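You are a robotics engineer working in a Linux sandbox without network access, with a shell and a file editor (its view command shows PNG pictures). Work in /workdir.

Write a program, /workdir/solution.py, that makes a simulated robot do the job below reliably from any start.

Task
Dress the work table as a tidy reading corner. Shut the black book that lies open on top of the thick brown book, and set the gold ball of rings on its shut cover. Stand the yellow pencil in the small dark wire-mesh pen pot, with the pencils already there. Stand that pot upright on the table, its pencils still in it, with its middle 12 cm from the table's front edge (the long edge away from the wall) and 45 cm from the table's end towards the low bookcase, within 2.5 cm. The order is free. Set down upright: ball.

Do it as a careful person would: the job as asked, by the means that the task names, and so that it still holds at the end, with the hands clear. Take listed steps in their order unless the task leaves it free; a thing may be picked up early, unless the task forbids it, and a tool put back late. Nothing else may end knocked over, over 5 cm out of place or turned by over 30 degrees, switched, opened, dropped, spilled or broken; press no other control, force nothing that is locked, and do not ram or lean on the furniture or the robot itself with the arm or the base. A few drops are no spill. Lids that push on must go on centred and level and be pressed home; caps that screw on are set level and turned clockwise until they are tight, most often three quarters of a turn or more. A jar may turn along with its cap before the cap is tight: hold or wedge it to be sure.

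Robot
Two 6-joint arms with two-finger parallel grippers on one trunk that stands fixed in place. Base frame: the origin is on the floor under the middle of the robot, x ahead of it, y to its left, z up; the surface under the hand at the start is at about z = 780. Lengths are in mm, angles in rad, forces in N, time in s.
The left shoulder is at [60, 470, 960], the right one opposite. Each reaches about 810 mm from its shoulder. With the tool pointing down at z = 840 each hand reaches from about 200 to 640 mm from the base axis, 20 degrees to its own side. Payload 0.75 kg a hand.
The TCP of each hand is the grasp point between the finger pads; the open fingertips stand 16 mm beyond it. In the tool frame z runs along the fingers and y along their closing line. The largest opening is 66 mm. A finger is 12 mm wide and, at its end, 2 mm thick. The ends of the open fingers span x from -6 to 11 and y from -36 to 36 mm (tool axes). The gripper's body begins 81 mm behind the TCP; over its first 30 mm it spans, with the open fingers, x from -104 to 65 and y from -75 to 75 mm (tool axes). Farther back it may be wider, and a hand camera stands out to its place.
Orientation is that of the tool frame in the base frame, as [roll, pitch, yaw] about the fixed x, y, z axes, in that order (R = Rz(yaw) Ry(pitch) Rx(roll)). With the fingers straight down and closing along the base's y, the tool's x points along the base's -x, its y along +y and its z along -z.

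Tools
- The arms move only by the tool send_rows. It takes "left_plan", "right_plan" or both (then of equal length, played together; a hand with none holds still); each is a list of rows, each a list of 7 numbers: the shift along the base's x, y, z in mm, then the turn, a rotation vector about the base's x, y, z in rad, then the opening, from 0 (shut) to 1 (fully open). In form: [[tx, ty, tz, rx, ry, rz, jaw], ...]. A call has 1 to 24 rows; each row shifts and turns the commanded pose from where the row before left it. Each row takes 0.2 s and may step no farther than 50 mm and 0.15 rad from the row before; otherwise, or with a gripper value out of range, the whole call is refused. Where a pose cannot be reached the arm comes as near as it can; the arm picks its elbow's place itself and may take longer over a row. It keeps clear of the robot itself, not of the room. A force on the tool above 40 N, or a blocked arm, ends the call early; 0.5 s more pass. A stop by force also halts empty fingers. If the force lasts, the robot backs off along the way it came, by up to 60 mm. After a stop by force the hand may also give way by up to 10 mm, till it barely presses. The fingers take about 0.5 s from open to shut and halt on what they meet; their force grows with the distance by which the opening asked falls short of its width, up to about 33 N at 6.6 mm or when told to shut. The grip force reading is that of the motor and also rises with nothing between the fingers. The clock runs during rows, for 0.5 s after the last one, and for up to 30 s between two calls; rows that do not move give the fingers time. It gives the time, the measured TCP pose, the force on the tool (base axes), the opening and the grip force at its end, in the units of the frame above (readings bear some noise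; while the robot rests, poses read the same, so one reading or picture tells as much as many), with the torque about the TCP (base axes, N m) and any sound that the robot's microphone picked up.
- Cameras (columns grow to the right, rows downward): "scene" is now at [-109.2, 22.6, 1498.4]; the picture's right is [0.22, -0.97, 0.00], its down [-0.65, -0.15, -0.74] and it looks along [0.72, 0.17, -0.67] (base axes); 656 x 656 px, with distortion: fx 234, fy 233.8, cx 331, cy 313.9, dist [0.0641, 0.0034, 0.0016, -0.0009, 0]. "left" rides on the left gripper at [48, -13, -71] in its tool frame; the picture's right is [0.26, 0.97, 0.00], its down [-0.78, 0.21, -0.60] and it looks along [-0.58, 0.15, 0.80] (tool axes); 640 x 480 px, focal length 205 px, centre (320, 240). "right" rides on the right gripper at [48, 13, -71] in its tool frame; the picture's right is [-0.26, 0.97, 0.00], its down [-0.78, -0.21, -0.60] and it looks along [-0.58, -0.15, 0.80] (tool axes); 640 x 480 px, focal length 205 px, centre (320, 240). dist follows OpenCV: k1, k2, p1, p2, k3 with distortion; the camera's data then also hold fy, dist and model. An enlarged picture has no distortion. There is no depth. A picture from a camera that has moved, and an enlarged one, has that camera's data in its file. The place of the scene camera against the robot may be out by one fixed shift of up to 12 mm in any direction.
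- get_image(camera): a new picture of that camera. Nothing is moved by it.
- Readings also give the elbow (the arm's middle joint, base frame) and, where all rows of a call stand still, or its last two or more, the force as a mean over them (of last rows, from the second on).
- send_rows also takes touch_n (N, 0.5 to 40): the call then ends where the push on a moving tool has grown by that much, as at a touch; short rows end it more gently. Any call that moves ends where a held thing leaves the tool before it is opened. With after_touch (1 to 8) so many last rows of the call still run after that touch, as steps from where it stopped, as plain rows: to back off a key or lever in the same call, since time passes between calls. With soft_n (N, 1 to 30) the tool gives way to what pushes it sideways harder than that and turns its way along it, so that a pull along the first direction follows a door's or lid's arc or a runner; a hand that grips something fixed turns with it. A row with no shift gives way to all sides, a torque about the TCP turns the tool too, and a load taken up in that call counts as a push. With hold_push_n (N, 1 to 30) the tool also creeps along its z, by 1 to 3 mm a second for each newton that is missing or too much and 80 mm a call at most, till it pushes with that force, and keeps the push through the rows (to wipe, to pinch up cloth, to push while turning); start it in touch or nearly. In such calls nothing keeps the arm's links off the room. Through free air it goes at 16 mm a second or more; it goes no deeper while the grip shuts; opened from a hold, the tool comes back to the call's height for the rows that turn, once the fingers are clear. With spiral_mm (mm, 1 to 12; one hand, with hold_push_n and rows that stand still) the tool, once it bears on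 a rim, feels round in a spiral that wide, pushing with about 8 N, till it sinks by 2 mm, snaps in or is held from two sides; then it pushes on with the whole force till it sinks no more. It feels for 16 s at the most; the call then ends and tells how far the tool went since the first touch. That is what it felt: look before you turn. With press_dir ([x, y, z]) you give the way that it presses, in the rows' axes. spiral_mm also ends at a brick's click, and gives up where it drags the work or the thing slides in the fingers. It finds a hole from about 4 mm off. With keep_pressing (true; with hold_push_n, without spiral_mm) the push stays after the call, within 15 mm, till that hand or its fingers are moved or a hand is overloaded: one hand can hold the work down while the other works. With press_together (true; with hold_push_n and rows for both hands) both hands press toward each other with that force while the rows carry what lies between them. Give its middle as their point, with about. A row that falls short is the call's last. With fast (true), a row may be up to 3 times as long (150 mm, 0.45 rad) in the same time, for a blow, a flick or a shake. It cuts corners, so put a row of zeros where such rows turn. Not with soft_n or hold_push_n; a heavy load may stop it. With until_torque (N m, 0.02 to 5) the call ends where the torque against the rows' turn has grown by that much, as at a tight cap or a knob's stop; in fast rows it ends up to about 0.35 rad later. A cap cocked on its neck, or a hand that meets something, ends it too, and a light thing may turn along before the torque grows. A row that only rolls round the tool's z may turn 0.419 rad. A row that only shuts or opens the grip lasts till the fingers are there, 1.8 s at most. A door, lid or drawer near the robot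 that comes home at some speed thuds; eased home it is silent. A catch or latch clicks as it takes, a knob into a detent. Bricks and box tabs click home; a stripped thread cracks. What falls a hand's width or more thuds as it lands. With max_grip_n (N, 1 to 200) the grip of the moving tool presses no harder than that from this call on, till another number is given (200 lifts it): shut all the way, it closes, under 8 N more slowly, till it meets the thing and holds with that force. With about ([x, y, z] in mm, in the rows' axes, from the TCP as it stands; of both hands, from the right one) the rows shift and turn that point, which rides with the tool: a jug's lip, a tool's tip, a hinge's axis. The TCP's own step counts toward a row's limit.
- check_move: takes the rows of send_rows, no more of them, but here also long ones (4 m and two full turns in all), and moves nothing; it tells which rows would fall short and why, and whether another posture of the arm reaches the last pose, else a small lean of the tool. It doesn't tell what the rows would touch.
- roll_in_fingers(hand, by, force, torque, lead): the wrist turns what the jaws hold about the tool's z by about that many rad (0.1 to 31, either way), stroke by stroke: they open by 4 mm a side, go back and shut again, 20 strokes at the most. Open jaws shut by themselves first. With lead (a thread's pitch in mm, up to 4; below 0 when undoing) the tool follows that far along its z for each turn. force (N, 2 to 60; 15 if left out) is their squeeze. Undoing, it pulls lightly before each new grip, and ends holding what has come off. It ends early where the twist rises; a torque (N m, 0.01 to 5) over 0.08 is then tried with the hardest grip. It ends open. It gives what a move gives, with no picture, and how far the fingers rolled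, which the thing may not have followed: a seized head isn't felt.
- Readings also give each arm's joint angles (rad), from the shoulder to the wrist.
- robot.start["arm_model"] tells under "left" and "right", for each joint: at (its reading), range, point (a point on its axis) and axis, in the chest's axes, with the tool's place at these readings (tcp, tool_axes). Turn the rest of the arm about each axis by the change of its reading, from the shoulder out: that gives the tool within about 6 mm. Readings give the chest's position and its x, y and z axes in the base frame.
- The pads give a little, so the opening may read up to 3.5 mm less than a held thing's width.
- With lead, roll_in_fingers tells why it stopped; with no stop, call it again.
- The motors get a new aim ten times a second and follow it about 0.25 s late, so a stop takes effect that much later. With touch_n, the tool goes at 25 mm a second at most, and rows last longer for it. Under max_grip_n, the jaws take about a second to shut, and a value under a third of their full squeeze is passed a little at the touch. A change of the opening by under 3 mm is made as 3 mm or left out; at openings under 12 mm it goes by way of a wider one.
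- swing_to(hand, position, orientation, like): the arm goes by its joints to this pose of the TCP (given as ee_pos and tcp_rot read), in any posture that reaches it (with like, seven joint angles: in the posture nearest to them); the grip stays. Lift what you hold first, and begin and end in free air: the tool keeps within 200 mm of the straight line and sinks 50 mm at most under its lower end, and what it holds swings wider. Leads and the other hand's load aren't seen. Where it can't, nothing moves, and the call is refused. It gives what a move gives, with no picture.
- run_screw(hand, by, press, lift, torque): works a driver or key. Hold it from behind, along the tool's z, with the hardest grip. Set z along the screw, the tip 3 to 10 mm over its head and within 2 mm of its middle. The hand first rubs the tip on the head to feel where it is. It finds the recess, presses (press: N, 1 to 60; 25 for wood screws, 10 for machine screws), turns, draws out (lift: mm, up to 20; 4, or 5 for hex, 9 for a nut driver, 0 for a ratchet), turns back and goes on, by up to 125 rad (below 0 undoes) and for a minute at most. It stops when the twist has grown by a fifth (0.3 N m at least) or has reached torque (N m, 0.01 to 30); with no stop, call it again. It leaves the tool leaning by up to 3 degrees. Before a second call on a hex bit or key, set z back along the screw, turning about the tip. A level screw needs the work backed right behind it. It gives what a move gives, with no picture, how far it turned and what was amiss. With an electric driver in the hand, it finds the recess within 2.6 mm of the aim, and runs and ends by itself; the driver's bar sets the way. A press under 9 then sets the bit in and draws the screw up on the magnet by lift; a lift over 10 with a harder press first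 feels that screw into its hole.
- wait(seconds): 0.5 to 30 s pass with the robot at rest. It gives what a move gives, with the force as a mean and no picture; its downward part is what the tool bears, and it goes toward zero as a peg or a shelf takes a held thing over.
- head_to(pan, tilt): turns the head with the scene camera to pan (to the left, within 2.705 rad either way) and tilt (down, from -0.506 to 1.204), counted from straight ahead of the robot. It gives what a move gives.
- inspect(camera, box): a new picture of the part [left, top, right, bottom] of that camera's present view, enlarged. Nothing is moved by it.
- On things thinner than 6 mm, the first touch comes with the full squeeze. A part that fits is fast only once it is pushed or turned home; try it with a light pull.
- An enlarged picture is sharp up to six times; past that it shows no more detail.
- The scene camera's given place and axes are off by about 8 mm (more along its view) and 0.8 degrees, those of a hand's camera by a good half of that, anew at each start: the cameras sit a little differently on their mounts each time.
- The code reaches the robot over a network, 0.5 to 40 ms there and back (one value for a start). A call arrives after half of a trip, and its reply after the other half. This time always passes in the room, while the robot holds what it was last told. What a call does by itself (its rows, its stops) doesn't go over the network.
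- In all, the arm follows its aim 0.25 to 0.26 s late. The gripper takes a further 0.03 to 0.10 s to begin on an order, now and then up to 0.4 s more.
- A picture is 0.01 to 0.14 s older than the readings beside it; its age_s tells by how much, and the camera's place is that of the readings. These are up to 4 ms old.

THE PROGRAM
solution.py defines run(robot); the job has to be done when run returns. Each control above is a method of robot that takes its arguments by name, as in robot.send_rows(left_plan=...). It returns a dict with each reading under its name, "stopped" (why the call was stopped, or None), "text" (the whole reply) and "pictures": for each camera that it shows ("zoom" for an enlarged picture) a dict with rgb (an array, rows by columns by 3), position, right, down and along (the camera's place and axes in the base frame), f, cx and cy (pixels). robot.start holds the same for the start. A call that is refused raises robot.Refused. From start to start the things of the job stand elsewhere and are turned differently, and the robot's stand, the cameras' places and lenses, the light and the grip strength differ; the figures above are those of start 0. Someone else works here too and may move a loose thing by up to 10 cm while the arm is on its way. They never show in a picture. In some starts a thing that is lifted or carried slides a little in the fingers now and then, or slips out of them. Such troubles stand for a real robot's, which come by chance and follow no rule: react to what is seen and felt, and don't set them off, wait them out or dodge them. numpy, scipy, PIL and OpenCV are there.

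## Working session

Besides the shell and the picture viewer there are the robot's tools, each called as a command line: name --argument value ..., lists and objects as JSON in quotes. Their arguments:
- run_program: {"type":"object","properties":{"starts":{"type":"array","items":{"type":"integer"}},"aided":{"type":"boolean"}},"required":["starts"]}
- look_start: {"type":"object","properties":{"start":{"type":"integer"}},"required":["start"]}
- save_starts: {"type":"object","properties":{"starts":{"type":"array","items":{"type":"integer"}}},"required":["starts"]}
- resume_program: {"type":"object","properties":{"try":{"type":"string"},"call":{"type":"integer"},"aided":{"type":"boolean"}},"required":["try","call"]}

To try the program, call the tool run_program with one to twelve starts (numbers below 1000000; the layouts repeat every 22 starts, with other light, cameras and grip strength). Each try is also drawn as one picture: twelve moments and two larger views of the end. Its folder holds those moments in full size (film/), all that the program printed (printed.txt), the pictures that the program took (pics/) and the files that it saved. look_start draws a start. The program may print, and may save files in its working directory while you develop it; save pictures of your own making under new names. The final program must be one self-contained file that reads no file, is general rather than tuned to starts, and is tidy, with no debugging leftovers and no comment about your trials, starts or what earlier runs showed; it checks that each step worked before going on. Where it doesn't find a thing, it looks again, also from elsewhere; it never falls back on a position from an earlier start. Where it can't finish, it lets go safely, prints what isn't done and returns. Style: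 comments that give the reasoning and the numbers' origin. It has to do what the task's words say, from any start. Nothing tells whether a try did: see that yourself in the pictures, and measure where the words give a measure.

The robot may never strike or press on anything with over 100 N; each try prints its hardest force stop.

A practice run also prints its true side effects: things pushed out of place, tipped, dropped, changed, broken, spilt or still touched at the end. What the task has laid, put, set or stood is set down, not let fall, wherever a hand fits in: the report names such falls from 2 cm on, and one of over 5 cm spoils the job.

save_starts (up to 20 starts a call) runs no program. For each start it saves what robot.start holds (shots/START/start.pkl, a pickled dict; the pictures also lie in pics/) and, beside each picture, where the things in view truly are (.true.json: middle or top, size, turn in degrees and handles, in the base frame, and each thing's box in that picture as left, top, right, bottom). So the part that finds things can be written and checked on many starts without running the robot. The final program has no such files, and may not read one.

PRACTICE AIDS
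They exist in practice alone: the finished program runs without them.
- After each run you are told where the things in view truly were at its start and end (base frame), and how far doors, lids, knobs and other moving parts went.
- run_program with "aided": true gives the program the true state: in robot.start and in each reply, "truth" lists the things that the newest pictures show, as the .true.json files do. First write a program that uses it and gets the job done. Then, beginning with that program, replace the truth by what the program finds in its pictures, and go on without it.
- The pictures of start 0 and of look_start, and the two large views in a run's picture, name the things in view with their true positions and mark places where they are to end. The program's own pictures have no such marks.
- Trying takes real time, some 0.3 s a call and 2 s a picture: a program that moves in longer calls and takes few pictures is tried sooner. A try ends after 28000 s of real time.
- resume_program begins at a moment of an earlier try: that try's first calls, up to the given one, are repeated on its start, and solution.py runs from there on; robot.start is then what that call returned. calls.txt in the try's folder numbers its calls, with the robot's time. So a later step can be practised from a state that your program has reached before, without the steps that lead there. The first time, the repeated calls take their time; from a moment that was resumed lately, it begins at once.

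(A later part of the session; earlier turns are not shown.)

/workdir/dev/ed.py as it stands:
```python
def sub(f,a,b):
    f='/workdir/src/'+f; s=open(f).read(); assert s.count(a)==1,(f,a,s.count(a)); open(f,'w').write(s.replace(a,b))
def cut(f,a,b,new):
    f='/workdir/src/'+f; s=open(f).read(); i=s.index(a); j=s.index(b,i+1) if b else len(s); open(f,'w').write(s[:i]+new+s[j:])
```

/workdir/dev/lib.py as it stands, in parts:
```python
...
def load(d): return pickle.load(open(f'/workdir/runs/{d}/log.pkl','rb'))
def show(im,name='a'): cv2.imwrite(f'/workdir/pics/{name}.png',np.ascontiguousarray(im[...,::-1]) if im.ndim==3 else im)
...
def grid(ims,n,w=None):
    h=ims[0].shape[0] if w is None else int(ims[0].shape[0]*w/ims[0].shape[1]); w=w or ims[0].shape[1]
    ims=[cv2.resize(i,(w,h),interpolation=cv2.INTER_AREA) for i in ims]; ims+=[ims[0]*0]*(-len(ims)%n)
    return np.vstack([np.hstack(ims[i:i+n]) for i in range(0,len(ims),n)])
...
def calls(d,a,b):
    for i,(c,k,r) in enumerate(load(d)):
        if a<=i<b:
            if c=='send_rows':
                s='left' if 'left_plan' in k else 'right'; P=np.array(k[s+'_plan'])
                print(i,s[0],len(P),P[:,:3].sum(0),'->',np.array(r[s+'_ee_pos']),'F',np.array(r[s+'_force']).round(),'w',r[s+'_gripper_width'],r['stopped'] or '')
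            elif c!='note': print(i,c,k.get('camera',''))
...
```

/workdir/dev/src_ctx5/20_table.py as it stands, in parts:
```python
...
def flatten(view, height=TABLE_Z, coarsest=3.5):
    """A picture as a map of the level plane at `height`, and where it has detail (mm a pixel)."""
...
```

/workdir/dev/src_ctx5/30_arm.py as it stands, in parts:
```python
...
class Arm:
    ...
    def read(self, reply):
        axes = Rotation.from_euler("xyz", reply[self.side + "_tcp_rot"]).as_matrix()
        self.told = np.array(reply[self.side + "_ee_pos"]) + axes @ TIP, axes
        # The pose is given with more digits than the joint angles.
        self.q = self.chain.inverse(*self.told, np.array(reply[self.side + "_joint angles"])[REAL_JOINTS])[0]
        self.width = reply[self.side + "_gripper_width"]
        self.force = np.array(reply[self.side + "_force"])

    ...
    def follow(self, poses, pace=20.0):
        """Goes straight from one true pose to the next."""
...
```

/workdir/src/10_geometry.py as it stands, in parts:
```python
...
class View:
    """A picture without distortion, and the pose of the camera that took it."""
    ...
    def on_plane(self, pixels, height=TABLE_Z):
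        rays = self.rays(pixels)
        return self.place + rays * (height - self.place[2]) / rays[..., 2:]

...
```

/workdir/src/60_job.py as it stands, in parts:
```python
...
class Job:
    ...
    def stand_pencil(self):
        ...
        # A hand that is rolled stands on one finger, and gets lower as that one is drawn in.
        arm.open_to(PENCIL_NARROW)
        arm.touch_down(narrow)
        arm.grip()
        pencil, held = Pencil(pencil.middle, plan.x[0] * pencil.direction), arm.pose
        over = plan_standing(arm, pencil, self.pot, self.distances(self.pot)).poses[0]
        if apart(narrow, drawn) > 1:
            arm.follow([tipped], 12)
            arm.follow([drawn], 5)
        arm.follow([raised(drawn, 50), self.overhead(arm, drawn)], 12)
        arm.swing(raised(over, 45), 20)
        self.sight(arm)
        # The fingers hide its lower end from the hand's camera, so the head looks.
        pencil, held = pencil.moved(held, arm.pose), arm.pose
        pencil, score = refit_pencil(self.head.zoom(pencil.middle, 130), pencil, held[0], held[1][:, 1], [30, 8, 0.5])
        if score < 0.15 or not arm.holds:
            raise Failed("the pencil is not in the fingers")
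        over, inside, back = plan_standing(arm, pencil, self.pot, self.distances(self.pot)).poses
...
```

```bash
cd /workdir && for s in 110 112 113 115 118 119; do echo == $s; grep -E "pot_near|FAILED|short|only" runs/023_start$s/dev.txt | cut -c1-120; done; echo; cat runs/023_start118/dev.txt | cut -c1-170
```

```text
== 110
67 pot_near [ 0.4 -0.2  0. ] 0.46
148 pot_near [ 0.2 -0.2  0. ] 0.57
179 settle short [ 1.1 -0.4  0.8]
198 settle short [ 0.9 -1.   1.3]
== 112
64 pot_near [ 0.4 -0.8  0. ] 0.42
147 pot_near [0. 0. 0.] 0.49
198 settle short [ 1.4 -0.  -0.9]
== 113
65 pot_near [0.4 0.8 0. ] 0.43
145 pot_near [0.4 0.  0. ] 0.51
196 settle short [-1.8  0.7 -4.1]
== 115
64 pot_near [1.7 1.3 0. ] 0.55
104 settle short [ 1.7 -0.5  0.2]
148 pot_near [2.1 2.2 0. ] 0.51
== 118
64 pot_near [0.4 0.  0. ] 0.32
108 settle short [-4.8 -4.8  2.4]
139 grip FAILED the fingers shut on nothing
184 pot_near [0.  0.4 0. ] 0.53
== 119
62 pot_near [ 0.4 -0.4  0. ] 0.38
100 sight only 82
144 pot_near [0. 0. 0.] 0.60

51 survey pot [206.5 -99.1] pencil [611.8 177.5 784. ] book [ 469.9 -147. ] [360.  184.9] ball [ 361.  -304.   828.5]
51 plan_pot left [1.57, -0.6, -1.0, 0.0] 1.4
64 pot_near [0.4 0.  0. ] 0.32
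65 grip 7.0
76 touch_down [ 1.  -0.9  2.4] 0.6
88 survey pot [-4.2 -5.8] pencil [610.8 177.6 784. ] book [ 469.9 -147. ] [360.  184.9] ball [ 361.  -304.   828.5]
88 plan_cover left [1.0, -1.0, 65.0, 0.5, -0.6, 0.0] 3.4
108 settle short [-4.8 -4.8  2.4]
120 survey pot [-4.2 -5.6] pencil [610.8 177.7 784. ] book [ 477.9 -162. ] [361.4   0. ] ball [ 361.  -304.   828.5]
120 plan_pencil left [1.0, 128.0, 0.55, -0.0] 0.6
128 refit_pencil [1.  0.2 0. ] 0.79
135 touch_down [2.8 0.2 0.5] 0.3
138 touch_down [ 3.  -0.3  1.2] 0.5
139 grip FAILED the fingers shut on nothing
150 survey pot [-4.2 -5.6] pencil [595.6 123.4 784. ] book [ 477.9 -162. ] [361.4   0. ] ball [ 361.  -304.   828.5]
150 plan_pencil left [1.0, 128.0, 0.55, -0.0] 0.6
158 refit_pencil [1.1 1.  0. ] 0.80
166 touch_down [ 2.3 -1.4  3.6] 0.5
171 touch_down [ 1.2 -1.   0.3] 0.5
172 grip 5.4
172 plan_standing left [1.57, 4.0] 1.2
178 refit_pencil [-0.  -1.1  4.5] 0.96
178 plan_standing left [0.0, 4.0] 0.7
184 pot_near [0.  0.4 0. ] 0.53
195 standing_pencil 0.48
195 survey pot [-4.  -5.8] pencil [361.4 134.8 860.3] book [ 477.9 -162. ] [361.4   0. ] ball [ 361.  -304.   828.5]
201 find_ball 2 [ 360.  -303.2  829.8] tilt 0.4 share 0.82
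201 plan_ball right [1.0, 4.71, 0.0, -1.0, 0.0] 1.5
209 refit_ball [ 0.3 -1.4 -0.3] [-0.1 -0.4 -0.1]
211 refit_ball [ 0.2 -0.   0.3] [0.  0.1 0.1]
213 grip 9.0
221 refit_ball [-1.2  0.7  0.3] [ 0.5 -1.  -0.3]
226 refit_ball [ 0.1 -0.3  0.5] [ 0.1 -0.2  0.1]
232 touch_down [ 1.4  0.8 -0.8] 0.6
243 standing_pencil 0.48
249 find_ball 2 [ 543.4 -161.2  886.3] tilt 0.2 share 0.83
249 survey pot [-4.2 -5.6] pencil [361.2 135.  860.3] book [ 475.9 -161. ] [360.7   0. ] ball [ 543.  -162.   887.5]
```

View /workdir/runs/023_start115/film.png

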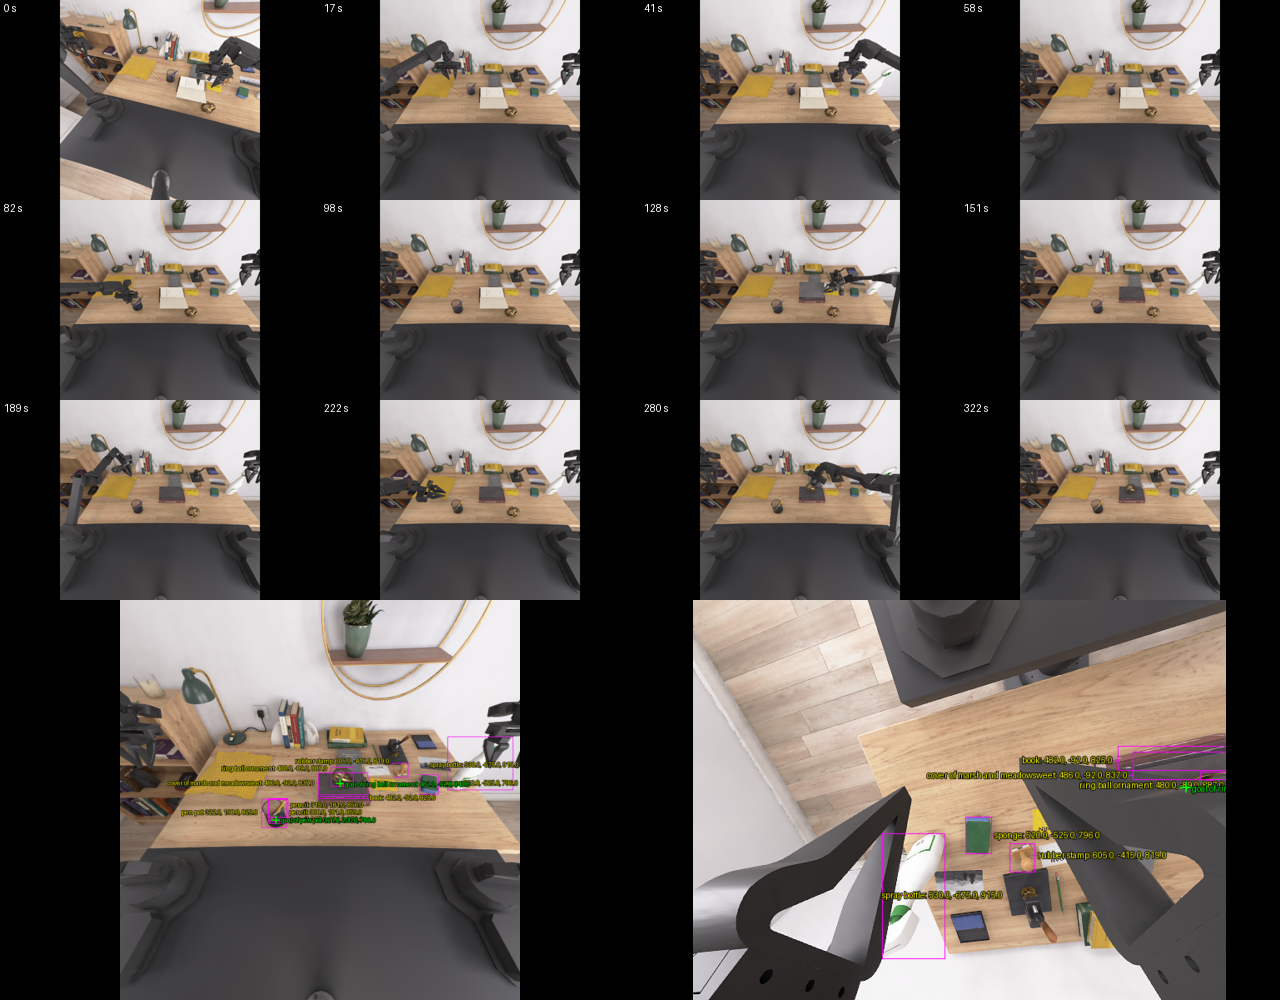

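```bash
cd /workdir && cat dev/lib.py | head -70; sed -n 1,400p runs/023_start115/calls.txt | grep -n -E "inspect" | cut -c1-120 | head -40
```

```text
import glob,pickle,time,sys
for _f in sorted(glob.glob('/workdir/src/*.py')): exec(compile(open(_f).read(),_f,'exec'))
np.set_printoptions(precision=1,suppress=True,linewidth=190)
def load(d): return pickle.load(open(f'/workdir/runs/{d}/log.pkl','rb'))
def show(im,name='a'): cv2.imwrite(f'/workdir/pics/{name}.png',np.ascontiguousarray(im[...,::-1]) if im.ndim==3 else im)
def unplain(x):
    if isinstance(x,dict) and 'VIEW' in x:
        v=View.__new__(View); v.__dict__.update(x); v.free=np.ones(v.rgb.shape[:2],np.float32); return v
    return {k:unplain(v) for k,v in x.items()} if isinstance(x,dict) else [unplain(v) for v in x] if isinstance(x,list) else x
def data(s): return unplain(pickle.load(open(sorted(glob.glob(f'/workdir/runs/*_start{s}/data.pkl'))[-1],'rb')))
def have(): return sorted({int(p.split('start')[1].split('/')[0]) for p in glob.glob('/workdir/runs/*/data.pkl')})
def grid(ims,n,w=None):
    h=ims[0].shape[0] if w is None else int(ims[0].shape[0]*w/ims[0].shape[1]); w=w or ims[0].shape[1]
    ims=[cv2.resize(i,(w,h),interpolation=cv2.INTER_AREA) for i in ims]; ims+=[ims[0]*0]*(-len(ims)%n)
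    return np.vstack([np.hstack(ims[i:i+n]) for i in range(0,len(ims),n)])
def dots(v,P,col=(255,0,0),im=None,r=1):
    im=v.rgb.copy() if im is None else im
    for u in v.project(np.asarray(P,float).reshape(-1,3)):
        if abs(u).max()<5000: cv2.circle(im,(int(round(u[0])),int(round(u[1]))),r,col,-1)
    return im
import json
def truth(s):
    T={}
    for t in json.load(open(f'/workdir/shots/{s}/pics/000_scene.true.json'))['things']:
        if t['name']!='pencil' or t['tilt']<20: T[t['name']]=t
    return T
class Fake:
    def __init__(s,n): s.start=pickle.load(open(f'/workdir/shots/{n}/start.pkl','rb'))
def world(s):
    T=truth(s); r=Fake(s); arms=[Arm(r,'left'),Arm(r,'right')]
    c=T['cover of marsh and meadowsweet']; book=Book([*c['pivot'][:2],azimuth(np.array(T['book']['centre'])-c['pivot']),np.radians(c['now'])])
    f=np.array(T['pen pot']['centre'])*[1,1,0]+780*UP
    pot=Pot(f,np.array([leaning(f,np.array(x)) for x in ([1.25,-1.7],[1.85,-1.92])]))
    goal=f+[-209,100,0]
    p=T['pencil']; pencil=Pencil(np.array(p['centre']),heading(np.radians(p['yaw'])))
    return arms,book,pot,pencil,np.array(T['ring ball ornament']['centre']),goal
def pics(d,a,b,n=5,w=320,name='a'):
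    L=load(d); ims=[]
    for i,(c,k,r) in enumerate(L):
        if c in('get_image','inspect') and a<=i<b:
            im=cv2.resize(list(r['pictures'].values())[0]['rgb'],(w,w*3//4),interpolation=cv2.INTER_AREA); cv2.putText(im,str(i),(3,16),0,.6,(255,0,0),2); ims.append(im)
    show(grid(ims,n),name)
def calls(d,a,b):
    for i,(c,k,r) in enumerate(load(d)):
        if a<=i<b:
            if c=='send_rows':
                s='left' if 'left_plan' in k else 'right'; P=np.array(k[s+'_plan'])
                print(i,s[0],len(P),P[:,:3].sum(0),'->',np.array(r[s+'_ee_pos']),'F',np.array(r[s+'_force']).round(),'w',r[s+'_gripper_width'],r['stopped'] or '')
            elif c!='note': print(i,c,k.get('camera',''))
class End(Exception): pass
class Replay:
    class Refused(Exception): pass
    def __init__(s,d): s.L=[x for x in load(d) if x[0]!='note']; s.start=s.L[0][2]; s.i=0
    def __getattr__(s,n):
        def f(**k):
            s.i+=1
            if s.i>=len(s.L) or s.L[s.i][0]!=n: raise End(f'{s.i} {n}')
            return s.L[s.i][2]
        return f
def woody(d):
    "gives the views of a data set their wood tones"
    vs=[]
    def walk(x):
        if isinstance(x,View): vs.append(x)
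        elif isinstance(x,dict): [walk(v) for v in x.values()]
        elif isinstance(x,list): [walk(v) for v in x]
    walk(d); return vs
def sightings(d,stop=10**9):
    "(call, side, view with its told pose) of every whole hand picture"
    return [(i,k['camera'],r) for i,(c,k,r) in enumerate(load(d)) if c=='get_image' and k['camera']!='scene' and i<stop]
8:8 11.7 s inspect
9:9 11.8 s inspect
10:10 11.8 s inspect
13:13 17.1 s inspect
15:15 18.5 s inspect
26:26 34.2 s inspect
28:28 35.6 s inspect
37:37 46.4 s inspect
44:44 53.1 s inspect
45:45 53.1 s inspect
46:46 53.1 s inspect
47:47 54.1 s inspect
48:48 55.6 s inspect
49:49 55.8 s inspect
50:50 56.6 s inspect
58:58 67.7 s inspect
63:63 72.7 s inspect
78:78 98.0 s inspect
79:79 98.0 s inspect
80:80 98.0 s inspect
81:81 99.0 s inspect
82:82 100.5 s inspect
83:83 100.7 s inspect
84:84 101.6 s inspect
93:93 113.5 s inspect
109:109 150.5 s inspect
110:110 150.6 s inspect
111:111 150.6 s inspect
112:112 151.4 s inspect
113:113 152.6 s inspect
114:114 152.8 s inspect
115:115 153.6 s inspect
124:124 169.3 s inspect
141:141 205.6 s inspect
147:147 210.9 s inspect
153:153 227.2 s inspect
154:154 227.2 s inspect
155:155 227.2 s inspect
156:156 228.1 s inspect
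157:157 229.3 s inspect
```

```bash
cd /workdir && cat > dev/q.py <<'E'
exec(open('/workdir/dev/lib.py').read())
def cloth(d):
    L=load(d); out=[]
    # sweeps: three inspects in a row of the scene camera with big boxes
    for i,(c,k,r) in enumerate(L):
        if c=='inspect' and k['camera']=='scene':
            v=View(r['pictures']['zoom']); p=v.on_plane(np.array(v.rgb.shape[1::-1])/2.)
            if abs(p[1]-320)<90 and k['box'][2]-k['box'][0]>130: out.append(flatten(v)[0][230:660,900:1450])
    return out
if __name__=='__main__':
    ims=[]
    for d in sys.argv[1:]:
        o=cloth(d); ims+=[o[0],o[-1]]
    show(grid(ims,2))
E
python dev/q.py 023_start115 021_start49
```

```text
(no output)
```

View /workdir/pics/a.png

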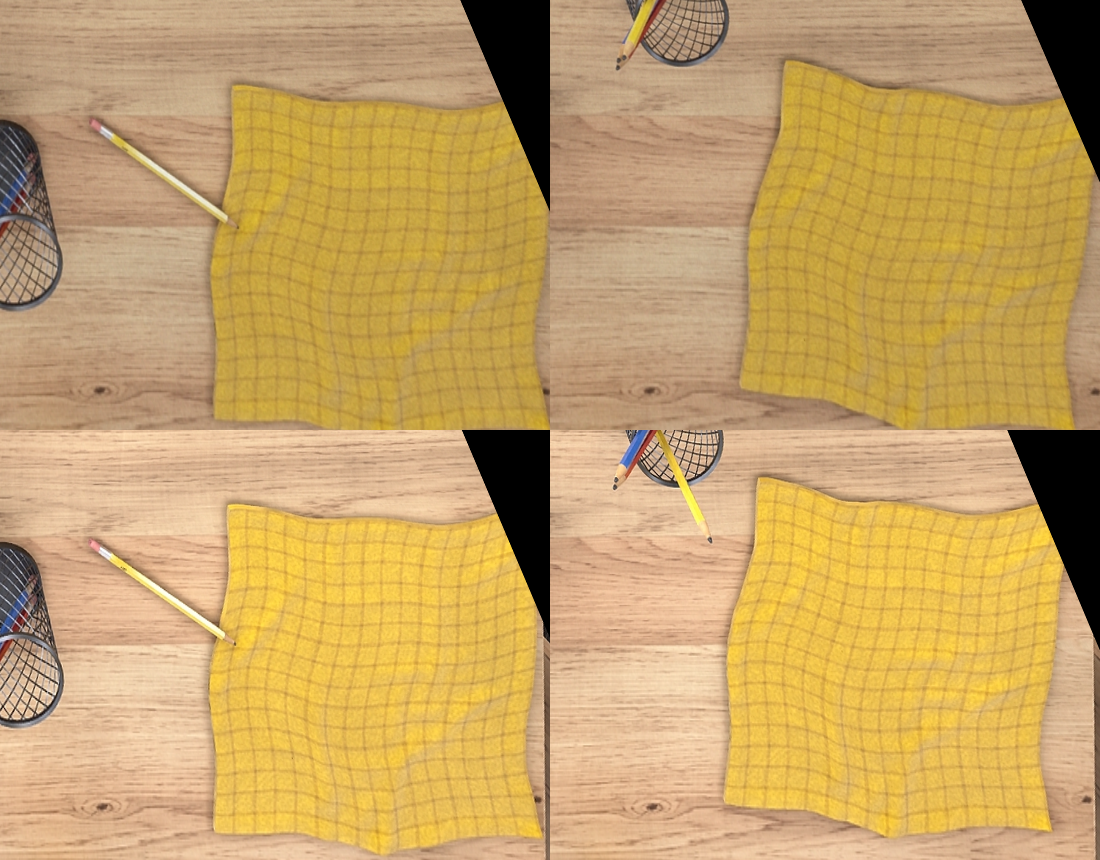

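```bash
cd /workdir && python - <<'E'
exec(open('/workdir/dev/lib.py').read())
calls('023_start115',122,142)
L=load('023_start115')
for i in range(129,138):
    c,k,r=L[i]
    if 'left_tcp_rot' in r: print(i,np.array(r['left_tcp_rot'])*100, r['time'])
E
sed -n 128,140p runs/023_start115/calls.txt | cut -c1-100; ls dev; ls runs | grep start27; cat runs/023_start115/dev.txt | sed -n 8,18p | cut -c1-150
```

```text
122 l 2 [0. 0. 0.] -> [561.  298.2 858.9] F [2. 0. 5.] w 24.2 
123 get_image left
124 inspect left
125 l 6 [  1.7  -0.4 -48.3] -> [562.5 297.8 810.3] F [ 7. -1.  5.] w 24.2 
126 l 6 [ 5.5 -1.  -8.7] -> [565.8 297.  799.7] F [-4.  2.  4.] w 24.2 
127 l 3 [-2.9  1.3 -2.2] -> [563.5 296.9 798.7] F [-24.   4.   5.] w 24.3 
128 l 1 [ 2.5 -1.3  8.2] -> [563.7 296.8 798.6] F [-5.  2.  1.] w 24.0 
129 l 3 [0. 0. 0.] -> [563.8 296.7 798.7] F [-4.  2.  0.] w 13.0 
130 l 5 [-3.7  1.8 -9.8] -> [564.  296.9 798.4] F [25. -4.  8.] w 13.0 
131 l 1 [ 3.9 -1.6  9.5] -> [564.  296.8 798.5] F [19. -3.  2.] w 12.6 
132 l 3 [0. 0. 0.] -> [564.1 296.7 798.6] F [18. -2.  1.] w 5.8 
133 l 5 [ 0.5  3.9 -5.8] -> [564.6 297.6 799.4] F [-24.   2.   4.] w 5.8 
134 l 12 [-25.7 -36.1   7.3] -> [543.3 272.1 798.4] F [28. -0.  0.] w 5.4 
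135 l 19 [ -4.7  -8.1 185.3] -> [538.3 257.3 989.7] F [-33.   8.  -8.] w 5.4 
136 l 24 [-72.  -53.1  86.1] -> [ 472.6  203.6 1063.5] F [25. -6.  5.] w 5.4 
137 l 24 [-96.4 -13.9  31.8] -> [ 375.4  188.7 1103.2] F [17. -4.  4.] w 5.4 
138 l 20 [-81.5  22.  -25.4] -> [ 291.1  210.2 1083.5] F [14. -3.  3.] w 5.4 
139 l 2 [0. 0. 0.] -> [ 290.8  210.2 1083.2] F [12. -2.  4.] w 5.4 
140 get_image left
141 inspect scene
129 [312.4  45.2  88.8] 176.1
130 [311.7  45.   88.7] 177.6
131 [311.7  45.2  88.7] 178.3
132 [311.5  45.2  88.7] 179.7
133 [311.2  62.3  88.1] 181.2
134 [311.4  62.8  89.7] 184.2
135 [312.6  62.5  88.1] 188.5
136 [-244.5   43.3  231.3] 193.9
137 [-221.3  -41.7 -296.2] 199.3
128 174.8 s send_rows
129 176.1 s send_rows
130 177.6 s send_rows
131 178.3 s send_rows
132 179.7 s send_rows
133 181.2 s send_rows
134 184.2 s send_rows
135 188.5 s send_rows
136 193.9 s send_rows
137 199.3 s send_rows
138 203.8 s send_rows
139 204.7 s send_rows
140 204.7 s get_image
ball0.py
ball1.py
balls.pkl
ballshots.pkl
balltruth.py
base.py
check.py
cue.py
e.py
ed.py
fing.py
fing2.py
fing3.py
fr.py
full.py
lib.py
loc.py
loc10.pkl
loc19.pkl
loc2.py
loc3.pkl
log.py
looks.pkl
mkset.py
p1.py
p2.py
p3.py
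q.py
q2.py
set1.py
set2.py
spy.py
src_ctx5
t1.py
t2.py
t3.py
vote.py
015_start27
016_start27
017_start27
018_start27
019_start27
020_start27
104 settle short [ 1.7 -0.5  0.2]
116 survey pot [-0.2 -1.4] pencil [538.1 257.1 784. ] book [414.2 -94.5] [-0.2  0. ] ball [ 272.  -256.   828.5]
116 plan_pencil left [-1.0, 128.0, 0.45, -0.0] 1.2
125 refit_pencil [-0.6  1.   0. ] 0.49
129 touch_down [ 0.1 -1.   0.1] 0.4
132 touch_down [ 0.5 -1.1  0. ] 0.7
133 grip 5.8
133 plan_standing left [-2.36, 4.0] 1.3
142 refit_pencil [ 0.6 -7.7 -4.1] 0.78
142 plan_standing left [0.0, 4.0] 0.7
148 pot_near [2.1 2.2 0. ] 0.51
```

```bash
cd /workdir && ls -lt dev/*.py | head -8; cat dev/log.py; for f in $(ls -t dev/t?.py dev/e.py | head -2); do echo "== $f"; cat $f | head -40; done; ls runs/020_start27 runs/019_start27
```

```text
-rw-r--r-- 1 agent agent  571 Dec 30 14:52 dev/q.py
-rw-r--r-- 1 agent agent  565 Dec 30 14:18 dev/e.py
-rw-r--r-- 1 agent agent 1852 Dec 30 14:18 dev/full.py
-rw-r--r-- 1 agent agent  557 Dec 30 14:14 dev/q2.py
-rw-r--r-- 1 agent agent 5513 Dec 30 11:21 dev/lib.py
-rw-r--r-- 1 agent agent  833 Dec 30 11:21 dev/mkset.py
-rw-r--r-- 1 agent agent  279 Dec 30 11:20 dev/ed.py
-rw-r--r-- 1 agent agent  801 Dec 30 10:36 dev/log.py


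import pickle
class Log:
    def __init__(s,robot): s._r=robot; s.start=robot.start; s.Refused=robot.Refused; s.L=[('start',{},robot.start)]
    def __getattr__(s,n):
        def f(**k):
            r=getattr(s._r,n)(**k); s.L.append((n,k,r)); return r
        return f
    def note(s,name,x): s.L.append(('note',name,x))
    def save(s): pickle.dump(s.L,open('log.pkl','wb'))
np.set_printoptions(precision=1,suppress=True,linewidth=170)
np.set_printoptions(precision=1,suppress=True,linewidth=170)
def plain(x): return dict(x.__dict__,VIEW=1) if isinstance(x,View) else {k:plain(v) for k,v in x.items()} if isinstance(x,dict) else [plain(v) for v in x] if isinstance(x,(list,tuple)) else x
_run=globals().get("run")
def run(robot):
    robot=Log(robot)
    try: go(robot)
    finally: robot.save()
== dev/e.py
exec(open('/workdir/dev/ed.py').read())
cut('50_plans.py','    # Only bare wood should','    def crowding(k):\n        return crowded(clearance(places[k], axes[k], PENCIL_OPENING, things).min(1), 0, 20)','''    # Only bare wood should be under the fingers, or they would take the cloth along. The pinch
    # can press a snagged end down only from near by. Point up is how the other pencils stand.
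    costs = (6 * covered(grip) + 2 * (snag < 0) + 0.5 * (way > 0) + abs(length - 128) / 20
             + 3 * abs(lean - 0.55) + 3 * abs(roll) + 20 * roll ** 2)

''')
== dev/t3.py
np.set_printoptions(precision=2)
for _n in ('plan_pot','plan_cover','plan_pencil','plan_standing','plan_ball'):
    def _w(*a,_f=globals()[_n],_n=_n,**k):
        p=_f(*a,**k); print(_n,p.arm.side,p.x,'%.1f'%p.cost); return p
    globals()[_n]=_w
def go(robot):
    j=Job(robot); j.calibrate(); j.survey(); print('goal',j.goal,'pot',j.pot.foot,'book',j.book.x,'ball',j.ball_middle,len(robot.L))
    j.move_pot(); j.survey(); print('pot',j.pot.foot,len(robot.L))
    j.shut_book(); robot.note('book',plain([j.book.x,j.head.zoom(j.book.hinge,210)])); print(len(robot.L))
    j.book=Book([*j.book.x[:3],0]); j.survey()
    print('in pot',pencil_in_pot(j.head.zoom(j.pot.foot+70*UP,120),j.pot))
    try: j.stand_pencil()
    except Failed as e: print('FAILED',e); j.arms[0].open_to(30); j.leave(j.arms[0])
    j.survey(); print('in pot',pencil_in_pot(j.head.zoom(j.pot.foot+70*UP,120),j.pot),len(robot.L))
    j.set_ball(); j.head.zoom(j.book.middle,150)
runs/019_start27:
calls.txt
film
film.png
pics
printed.txt
seq.png
solution.py

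runs/020_start27:
calls.txt
film
film.png
pics
printed.txt
seq.png
solution.py
```

```bash
cd /workdir && for r in 019 020; do echo "=== $r"; wc -l runs/${r}_start27/solution.py; tail -32 runs/${r}_start27/solution.py; cat runs/${r}_start27/printed.txt | head -20; done
```

```text
=== 019
14 runs/019_start27/solution.py
import numpy as np, cv2
def run(robot):
    ims=[]
    def shot(t):
        a=cv2.resize(robot.inspect(camera='left',box=[260,80,460,230])['pictures']['zoom']['rgb'],(400,300),interpolation=cv2.INTER_AREA)
        cv2.putText(a,t,(3,20),0,.7,(255,0,0),2); ims.append(a)
    u=np.array([.574,.819,0]); s=np.array([-.819,.574,0]); z=np.array([0,0,1.]); O=np.zeros(3)
    def go(t,*rows,**k):
        r=robot.send_rows(left_plan=[[*map(float,a),*map(float,b),0] for a,b in rows],**k); print(t,r['left_ee_pos'],r['left_gripper_width'],r['stopped']); shot(t)
    shot('0')
    go('up',(z*20,O))
    go('up',(z*15,O))
    go('up',(z*15,O))
    cv2.imwrite('seq.png',np.hstack(ims)[...,::-1])
up [561.8, 297.6, 800.6] 5.9 None
up [561.4, 297.6, 813.9] 5.9 None
up [561.7, 297.5, 826.7] 5.9 None
=== 020
15 runs/020_start27/solution.py
import numpy as np, cv2
def run(robot):
    ims=[]
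    def shot(t):
        a=cv2.resize(robot.inspect(camera='left',box=[220,40,500,250])['pictures']['zoom']['rgb'],(280,210),interpolation=cv2.INTER_AREA)
        cv2.putText(a,t,(3,20),0,.7,(255,0,0),2); ims.append(a)
    u=np.array([.574,.819,0]); s=np.array([-.819,.574,0]); z=np.array([0,0,1.]); O=np.zeros(3)
    def go(t,*rows,**k):
        r=robot.send_rows(left_plan=[[*map(float,a),*map(float,b),0] for a,b in rows],**k); print(t,r['left_ee_pos'],r['left_tcp_rot'],r['left_gripper_width'],r['stopped']); shot(t)
    shot('0')
    go('pitch',*[(O,s*.05)]*4,about=[-4.8,-6.8,-13.6])
    go('draw',*[(-u*4.5,O)]*5)
    go('draw',*[(-u*4.5,O)]*5)
    go('up',(z*20,O),(z*20,O))
    cv2.imwrite('seq.png',np.hstack(ims)[...,::-1])
pitch [567.4, 295.9, 800.5] [3.075, 0.75, 0.855] 5.9 None
draw [559.0, 288.3, 798.1] [3.077, 0.756, 0.876] 5.3 None
draw [545.9, 269.9, 798.0] [3.082, 0.756, 0.878] 5.3 None
up [538.6, 262.2, 822.5] [3.103, 0.764, 0.876] 5.3 None
```

```bash
cd /workdir && cp solution.py dev/solution_023.py && cat > solution.py <<'E'
import numpy as np, cv2
def run(robot):
    ims=[]
    def shot(t):
        a=cv2.resize(robot.inspect(camera='left',box=[220,40,500,250])['pictures']['zoom']['rgb'],(280,210),interpolation=cv2.INTER_AREA)
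        cv2.putText(a,t,(3,20),0,.7,(255,0,0),2); ims.append(a)
    u=np.array([.574,.819,0]); s=np.array([-.819,.574,0]); z=np.array([0,0,1.]); O=np.zeros(3)
    def go(t,*rows,**k):
        r=robot.send_rows(left_plan=[[*map(float,a),*map(float,b),0] for a,b in rows],**k); print(t,r['left_ee_pos'],r['left_tcp_rot'],r['left_gripper_width'],r['stopped']); shot(t)
    shot('0')
    for i in range(7): go('draw',*[(-u*1.0,O)]*7)
    cv2.imwrite('seq.png',np.vstack([np.hstack(ims[:4]),np.hstack(ims[4:])])[...,::-1])
E
```

```text
(no output)
```

resume_program --try "023_start115" --call 133

```text
start 115: the program ran to its end; ended at 195 s after 15 calls; force stops 0; side effects: yellow pencil is still touched; picture: runs/024_start115/film.png
truly, at the start (base frame, mm): pencil middle [537.0, 259.0, 786.0], turned 55.0 degrees; pen pot middle [530.0, 100.0, 829.0], turned -90.0 degrees; cover of marsh and meadowsweet middle [348.0, -101.0, 852.0], turned to 169.5 degrees (shut 0.0, open 185.0); ring ball ornament middle [277.0, -237.0, 829.0], turned 129.0 degrees; book middle [479.0, -101.0, 825.0], turned -90.0 degrees; work table top top [616.0, -50.0, 780.0], turned -90.0 degrees; middle swivel ring middle [277.0, -237.0, 829.0], turned to 0.0 degrees (shut 0.0, open 360.0); outer swivel ring middle [277.0, -237.0, 829.0], turned to 0.4 degrees (shut 0.0, open 360.0); inner swivel ring middle [277.0, -237.0, 829.0], turned to 0.4 degrees (shut 0.0, open 360.0); pages of marsh and meadowsweet middle [477.0, -101.0, 833.0], turned to -0.0 degrees (shut 0.0, open 180.0); cover of the far side of the moor middle [474.0, -100.0, 819.0], turned to -0.0 degrees (shut 0.0, open 185.0); pages of the far side of the moor middle [468.0, -100.0, 809.0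], turned to -0.0 degrees (shut 0.0, open 180.0); pencil middle [520.0, 84.0, 857.0], turned -91.0 degrees; pencil middle [533.0, 83.0, 856.0], turned -99.0 degrees; loan card middle [530.0, -310.0, 781.0], turned -96.0 degrees
truly, at the end (base frame, mm): pencil middle [516.0, 234.0, 791.0], turned 55.0 degrees; pen pot middle [322.0, 198.0, 829.0], turned -86.0 degrees; cover of marsh and meadowsweet middle [486.0, -92.0, 837.0], turned to -0.0 degrees (shut 0.0, open 185.0); ring ball ornament middle [277.0, -256.0, 829.0], turned 134.0 degrees; book middle [482.0, -92.0, 825.0], turned -90.0 degrees; work table top top [616.0, -50.0, 780.0], turned -90.0 degrees; microfibre cloth middle [624.0, 475.0, 783.0], its own corners [[457.0, 656.0, 783.0], [450.0, 329.0, 786.0], [769.0, 308.0, 783.0], [782.0, 634.0, 789.0]], 100% lying open; pencil middle [326.0, 181.0, 856.0], turned -96.0 degrees; pencil middle [313.0, 181.0, 857.0], turned -89.0 degrees; marble bookend middle [900.0, 275.0, 847.0], turned 90.0 degrees; pages of marsh and meadowsweet middle [480.0, -92.0, 833.0], turned to -0.0 degrees (shut 0.0, open 180.0); book middle [901.0, 191.0, 882.0], turned 89.0 degrees; book middle [906.0, 222.0, 894.0], turned 89.0 degrees; pages of a year of bread middle [899.0, 181.0, 882.0], turned to -0.0 degrees (shut 0.0, open 180.0); pages of tides and harbours middle [904.0, 209.0, 894.0], turned to -0.0 degrees (shut 0.0, open 180.0); cover of the far side of the moor middle [474.0, -100.0, 819.0], turned to -0.0 degrees (shut 0.0, open 185.0)
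truly, parts that move: cover of marsh and meadowsweet turns from 0 (shut) to 185 (open) degrees: 169.5 at the start, -0 to 169.5 on the way, -0 at the end; middle swivel ring turns from 0 (shut) to 360 (open) degrees: 0 at the start, 0 to 0 on the way, 0 at the end; outer swivel ring turns from 0 (shut) to 360 (open) degrees: 0.4 at the start, 0.4 to 0.4 on the way, 0.4 at the end; inner swivel ring turns from 0 (shut) to 360 (open) degrees: 0.4 at the start, 0.4 to 0.4 on the way, 0.4 at the end; pages of marsh and meadowsweet turns from 0 (shut) to 180 (open) degrees: -0 at the start, -0 to -0 on the way, -0 at the end; cover of the far side of the moor turns from 0 (shut) to 185 (open) degrees: -0 at the start, -0 to -0 on the way, -0 at the end; pages of the far side of the moor turns from 0 (shut) to 180 (open) degrees: -0 at the start, -0 to -0 on the way, -0 at the end; embosser lever turns from 0 (shut) to 34 (open) degrees: -0 at the start, -0 to -0 on the way, -0 at the end
draw [564.6, 297.5, 798.3] [3.101, 0.63, 0.881] 5.4 None
draw [562.7, 296.7, 798.4] [3.096, 0.625, 0.89] 5.4 None
draw [559.0, 292.9, 798.4] [3.1, 0.625, 0.894] 5.4 None
draw [555.2, 288.4, 798.4] [3.1, 0.623, 0.895] 5.4 None
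draw [551.7, 284.5, 798.5] [3.1, 0.621, 0.896] 5.4 None
draw [547.5, 277.8, 798.3] [3.1, 0.621, 0.896] 5.4 None
draw [543.5, 273.1, 798.3] [3.101, 0.621, 0.893] 5.4 None
```

View /workdir/runs/024_start115/seq.png

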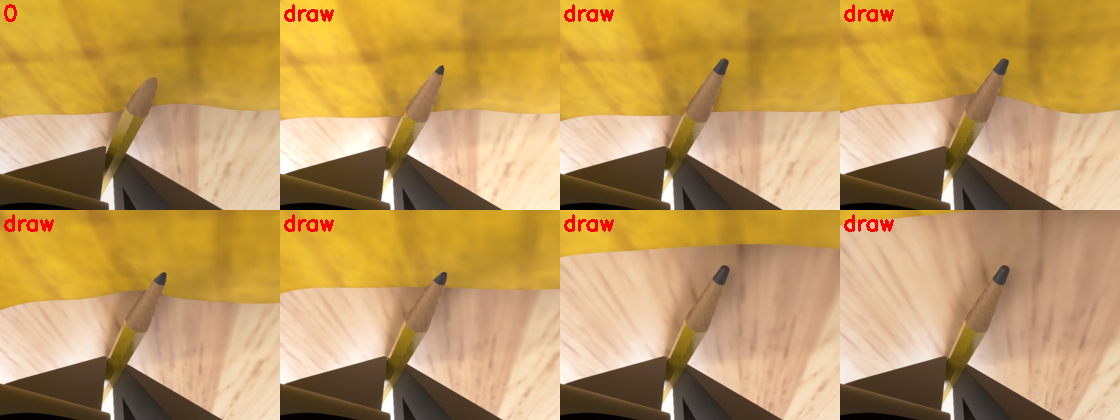

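```bash
cd /workdir && grep -l -i "microfibre" shots/*/pics/*.true.json | head -3; python - <<'E'
import json,glob
for f in sorted(glob.glob('/workdir/shots/5/pics/*.true.json')):
    for t in json.load(open(f))['things']:
        if 'cloth' in t['name']: print(f,t)
E
```

```text
(no output)
```

```bash
cd /workdir && python - <<'E'
exec(open('/workdir/dev/ed.py').read())
sub('60_job.py','''            arm.follow([drawn], 5)
''','''            arm.follow([drawn], 1.1)  # 5 mm a second gives the cloth time to slip off
''')
E
./mk full
```

```text
ok 2082 lines
```

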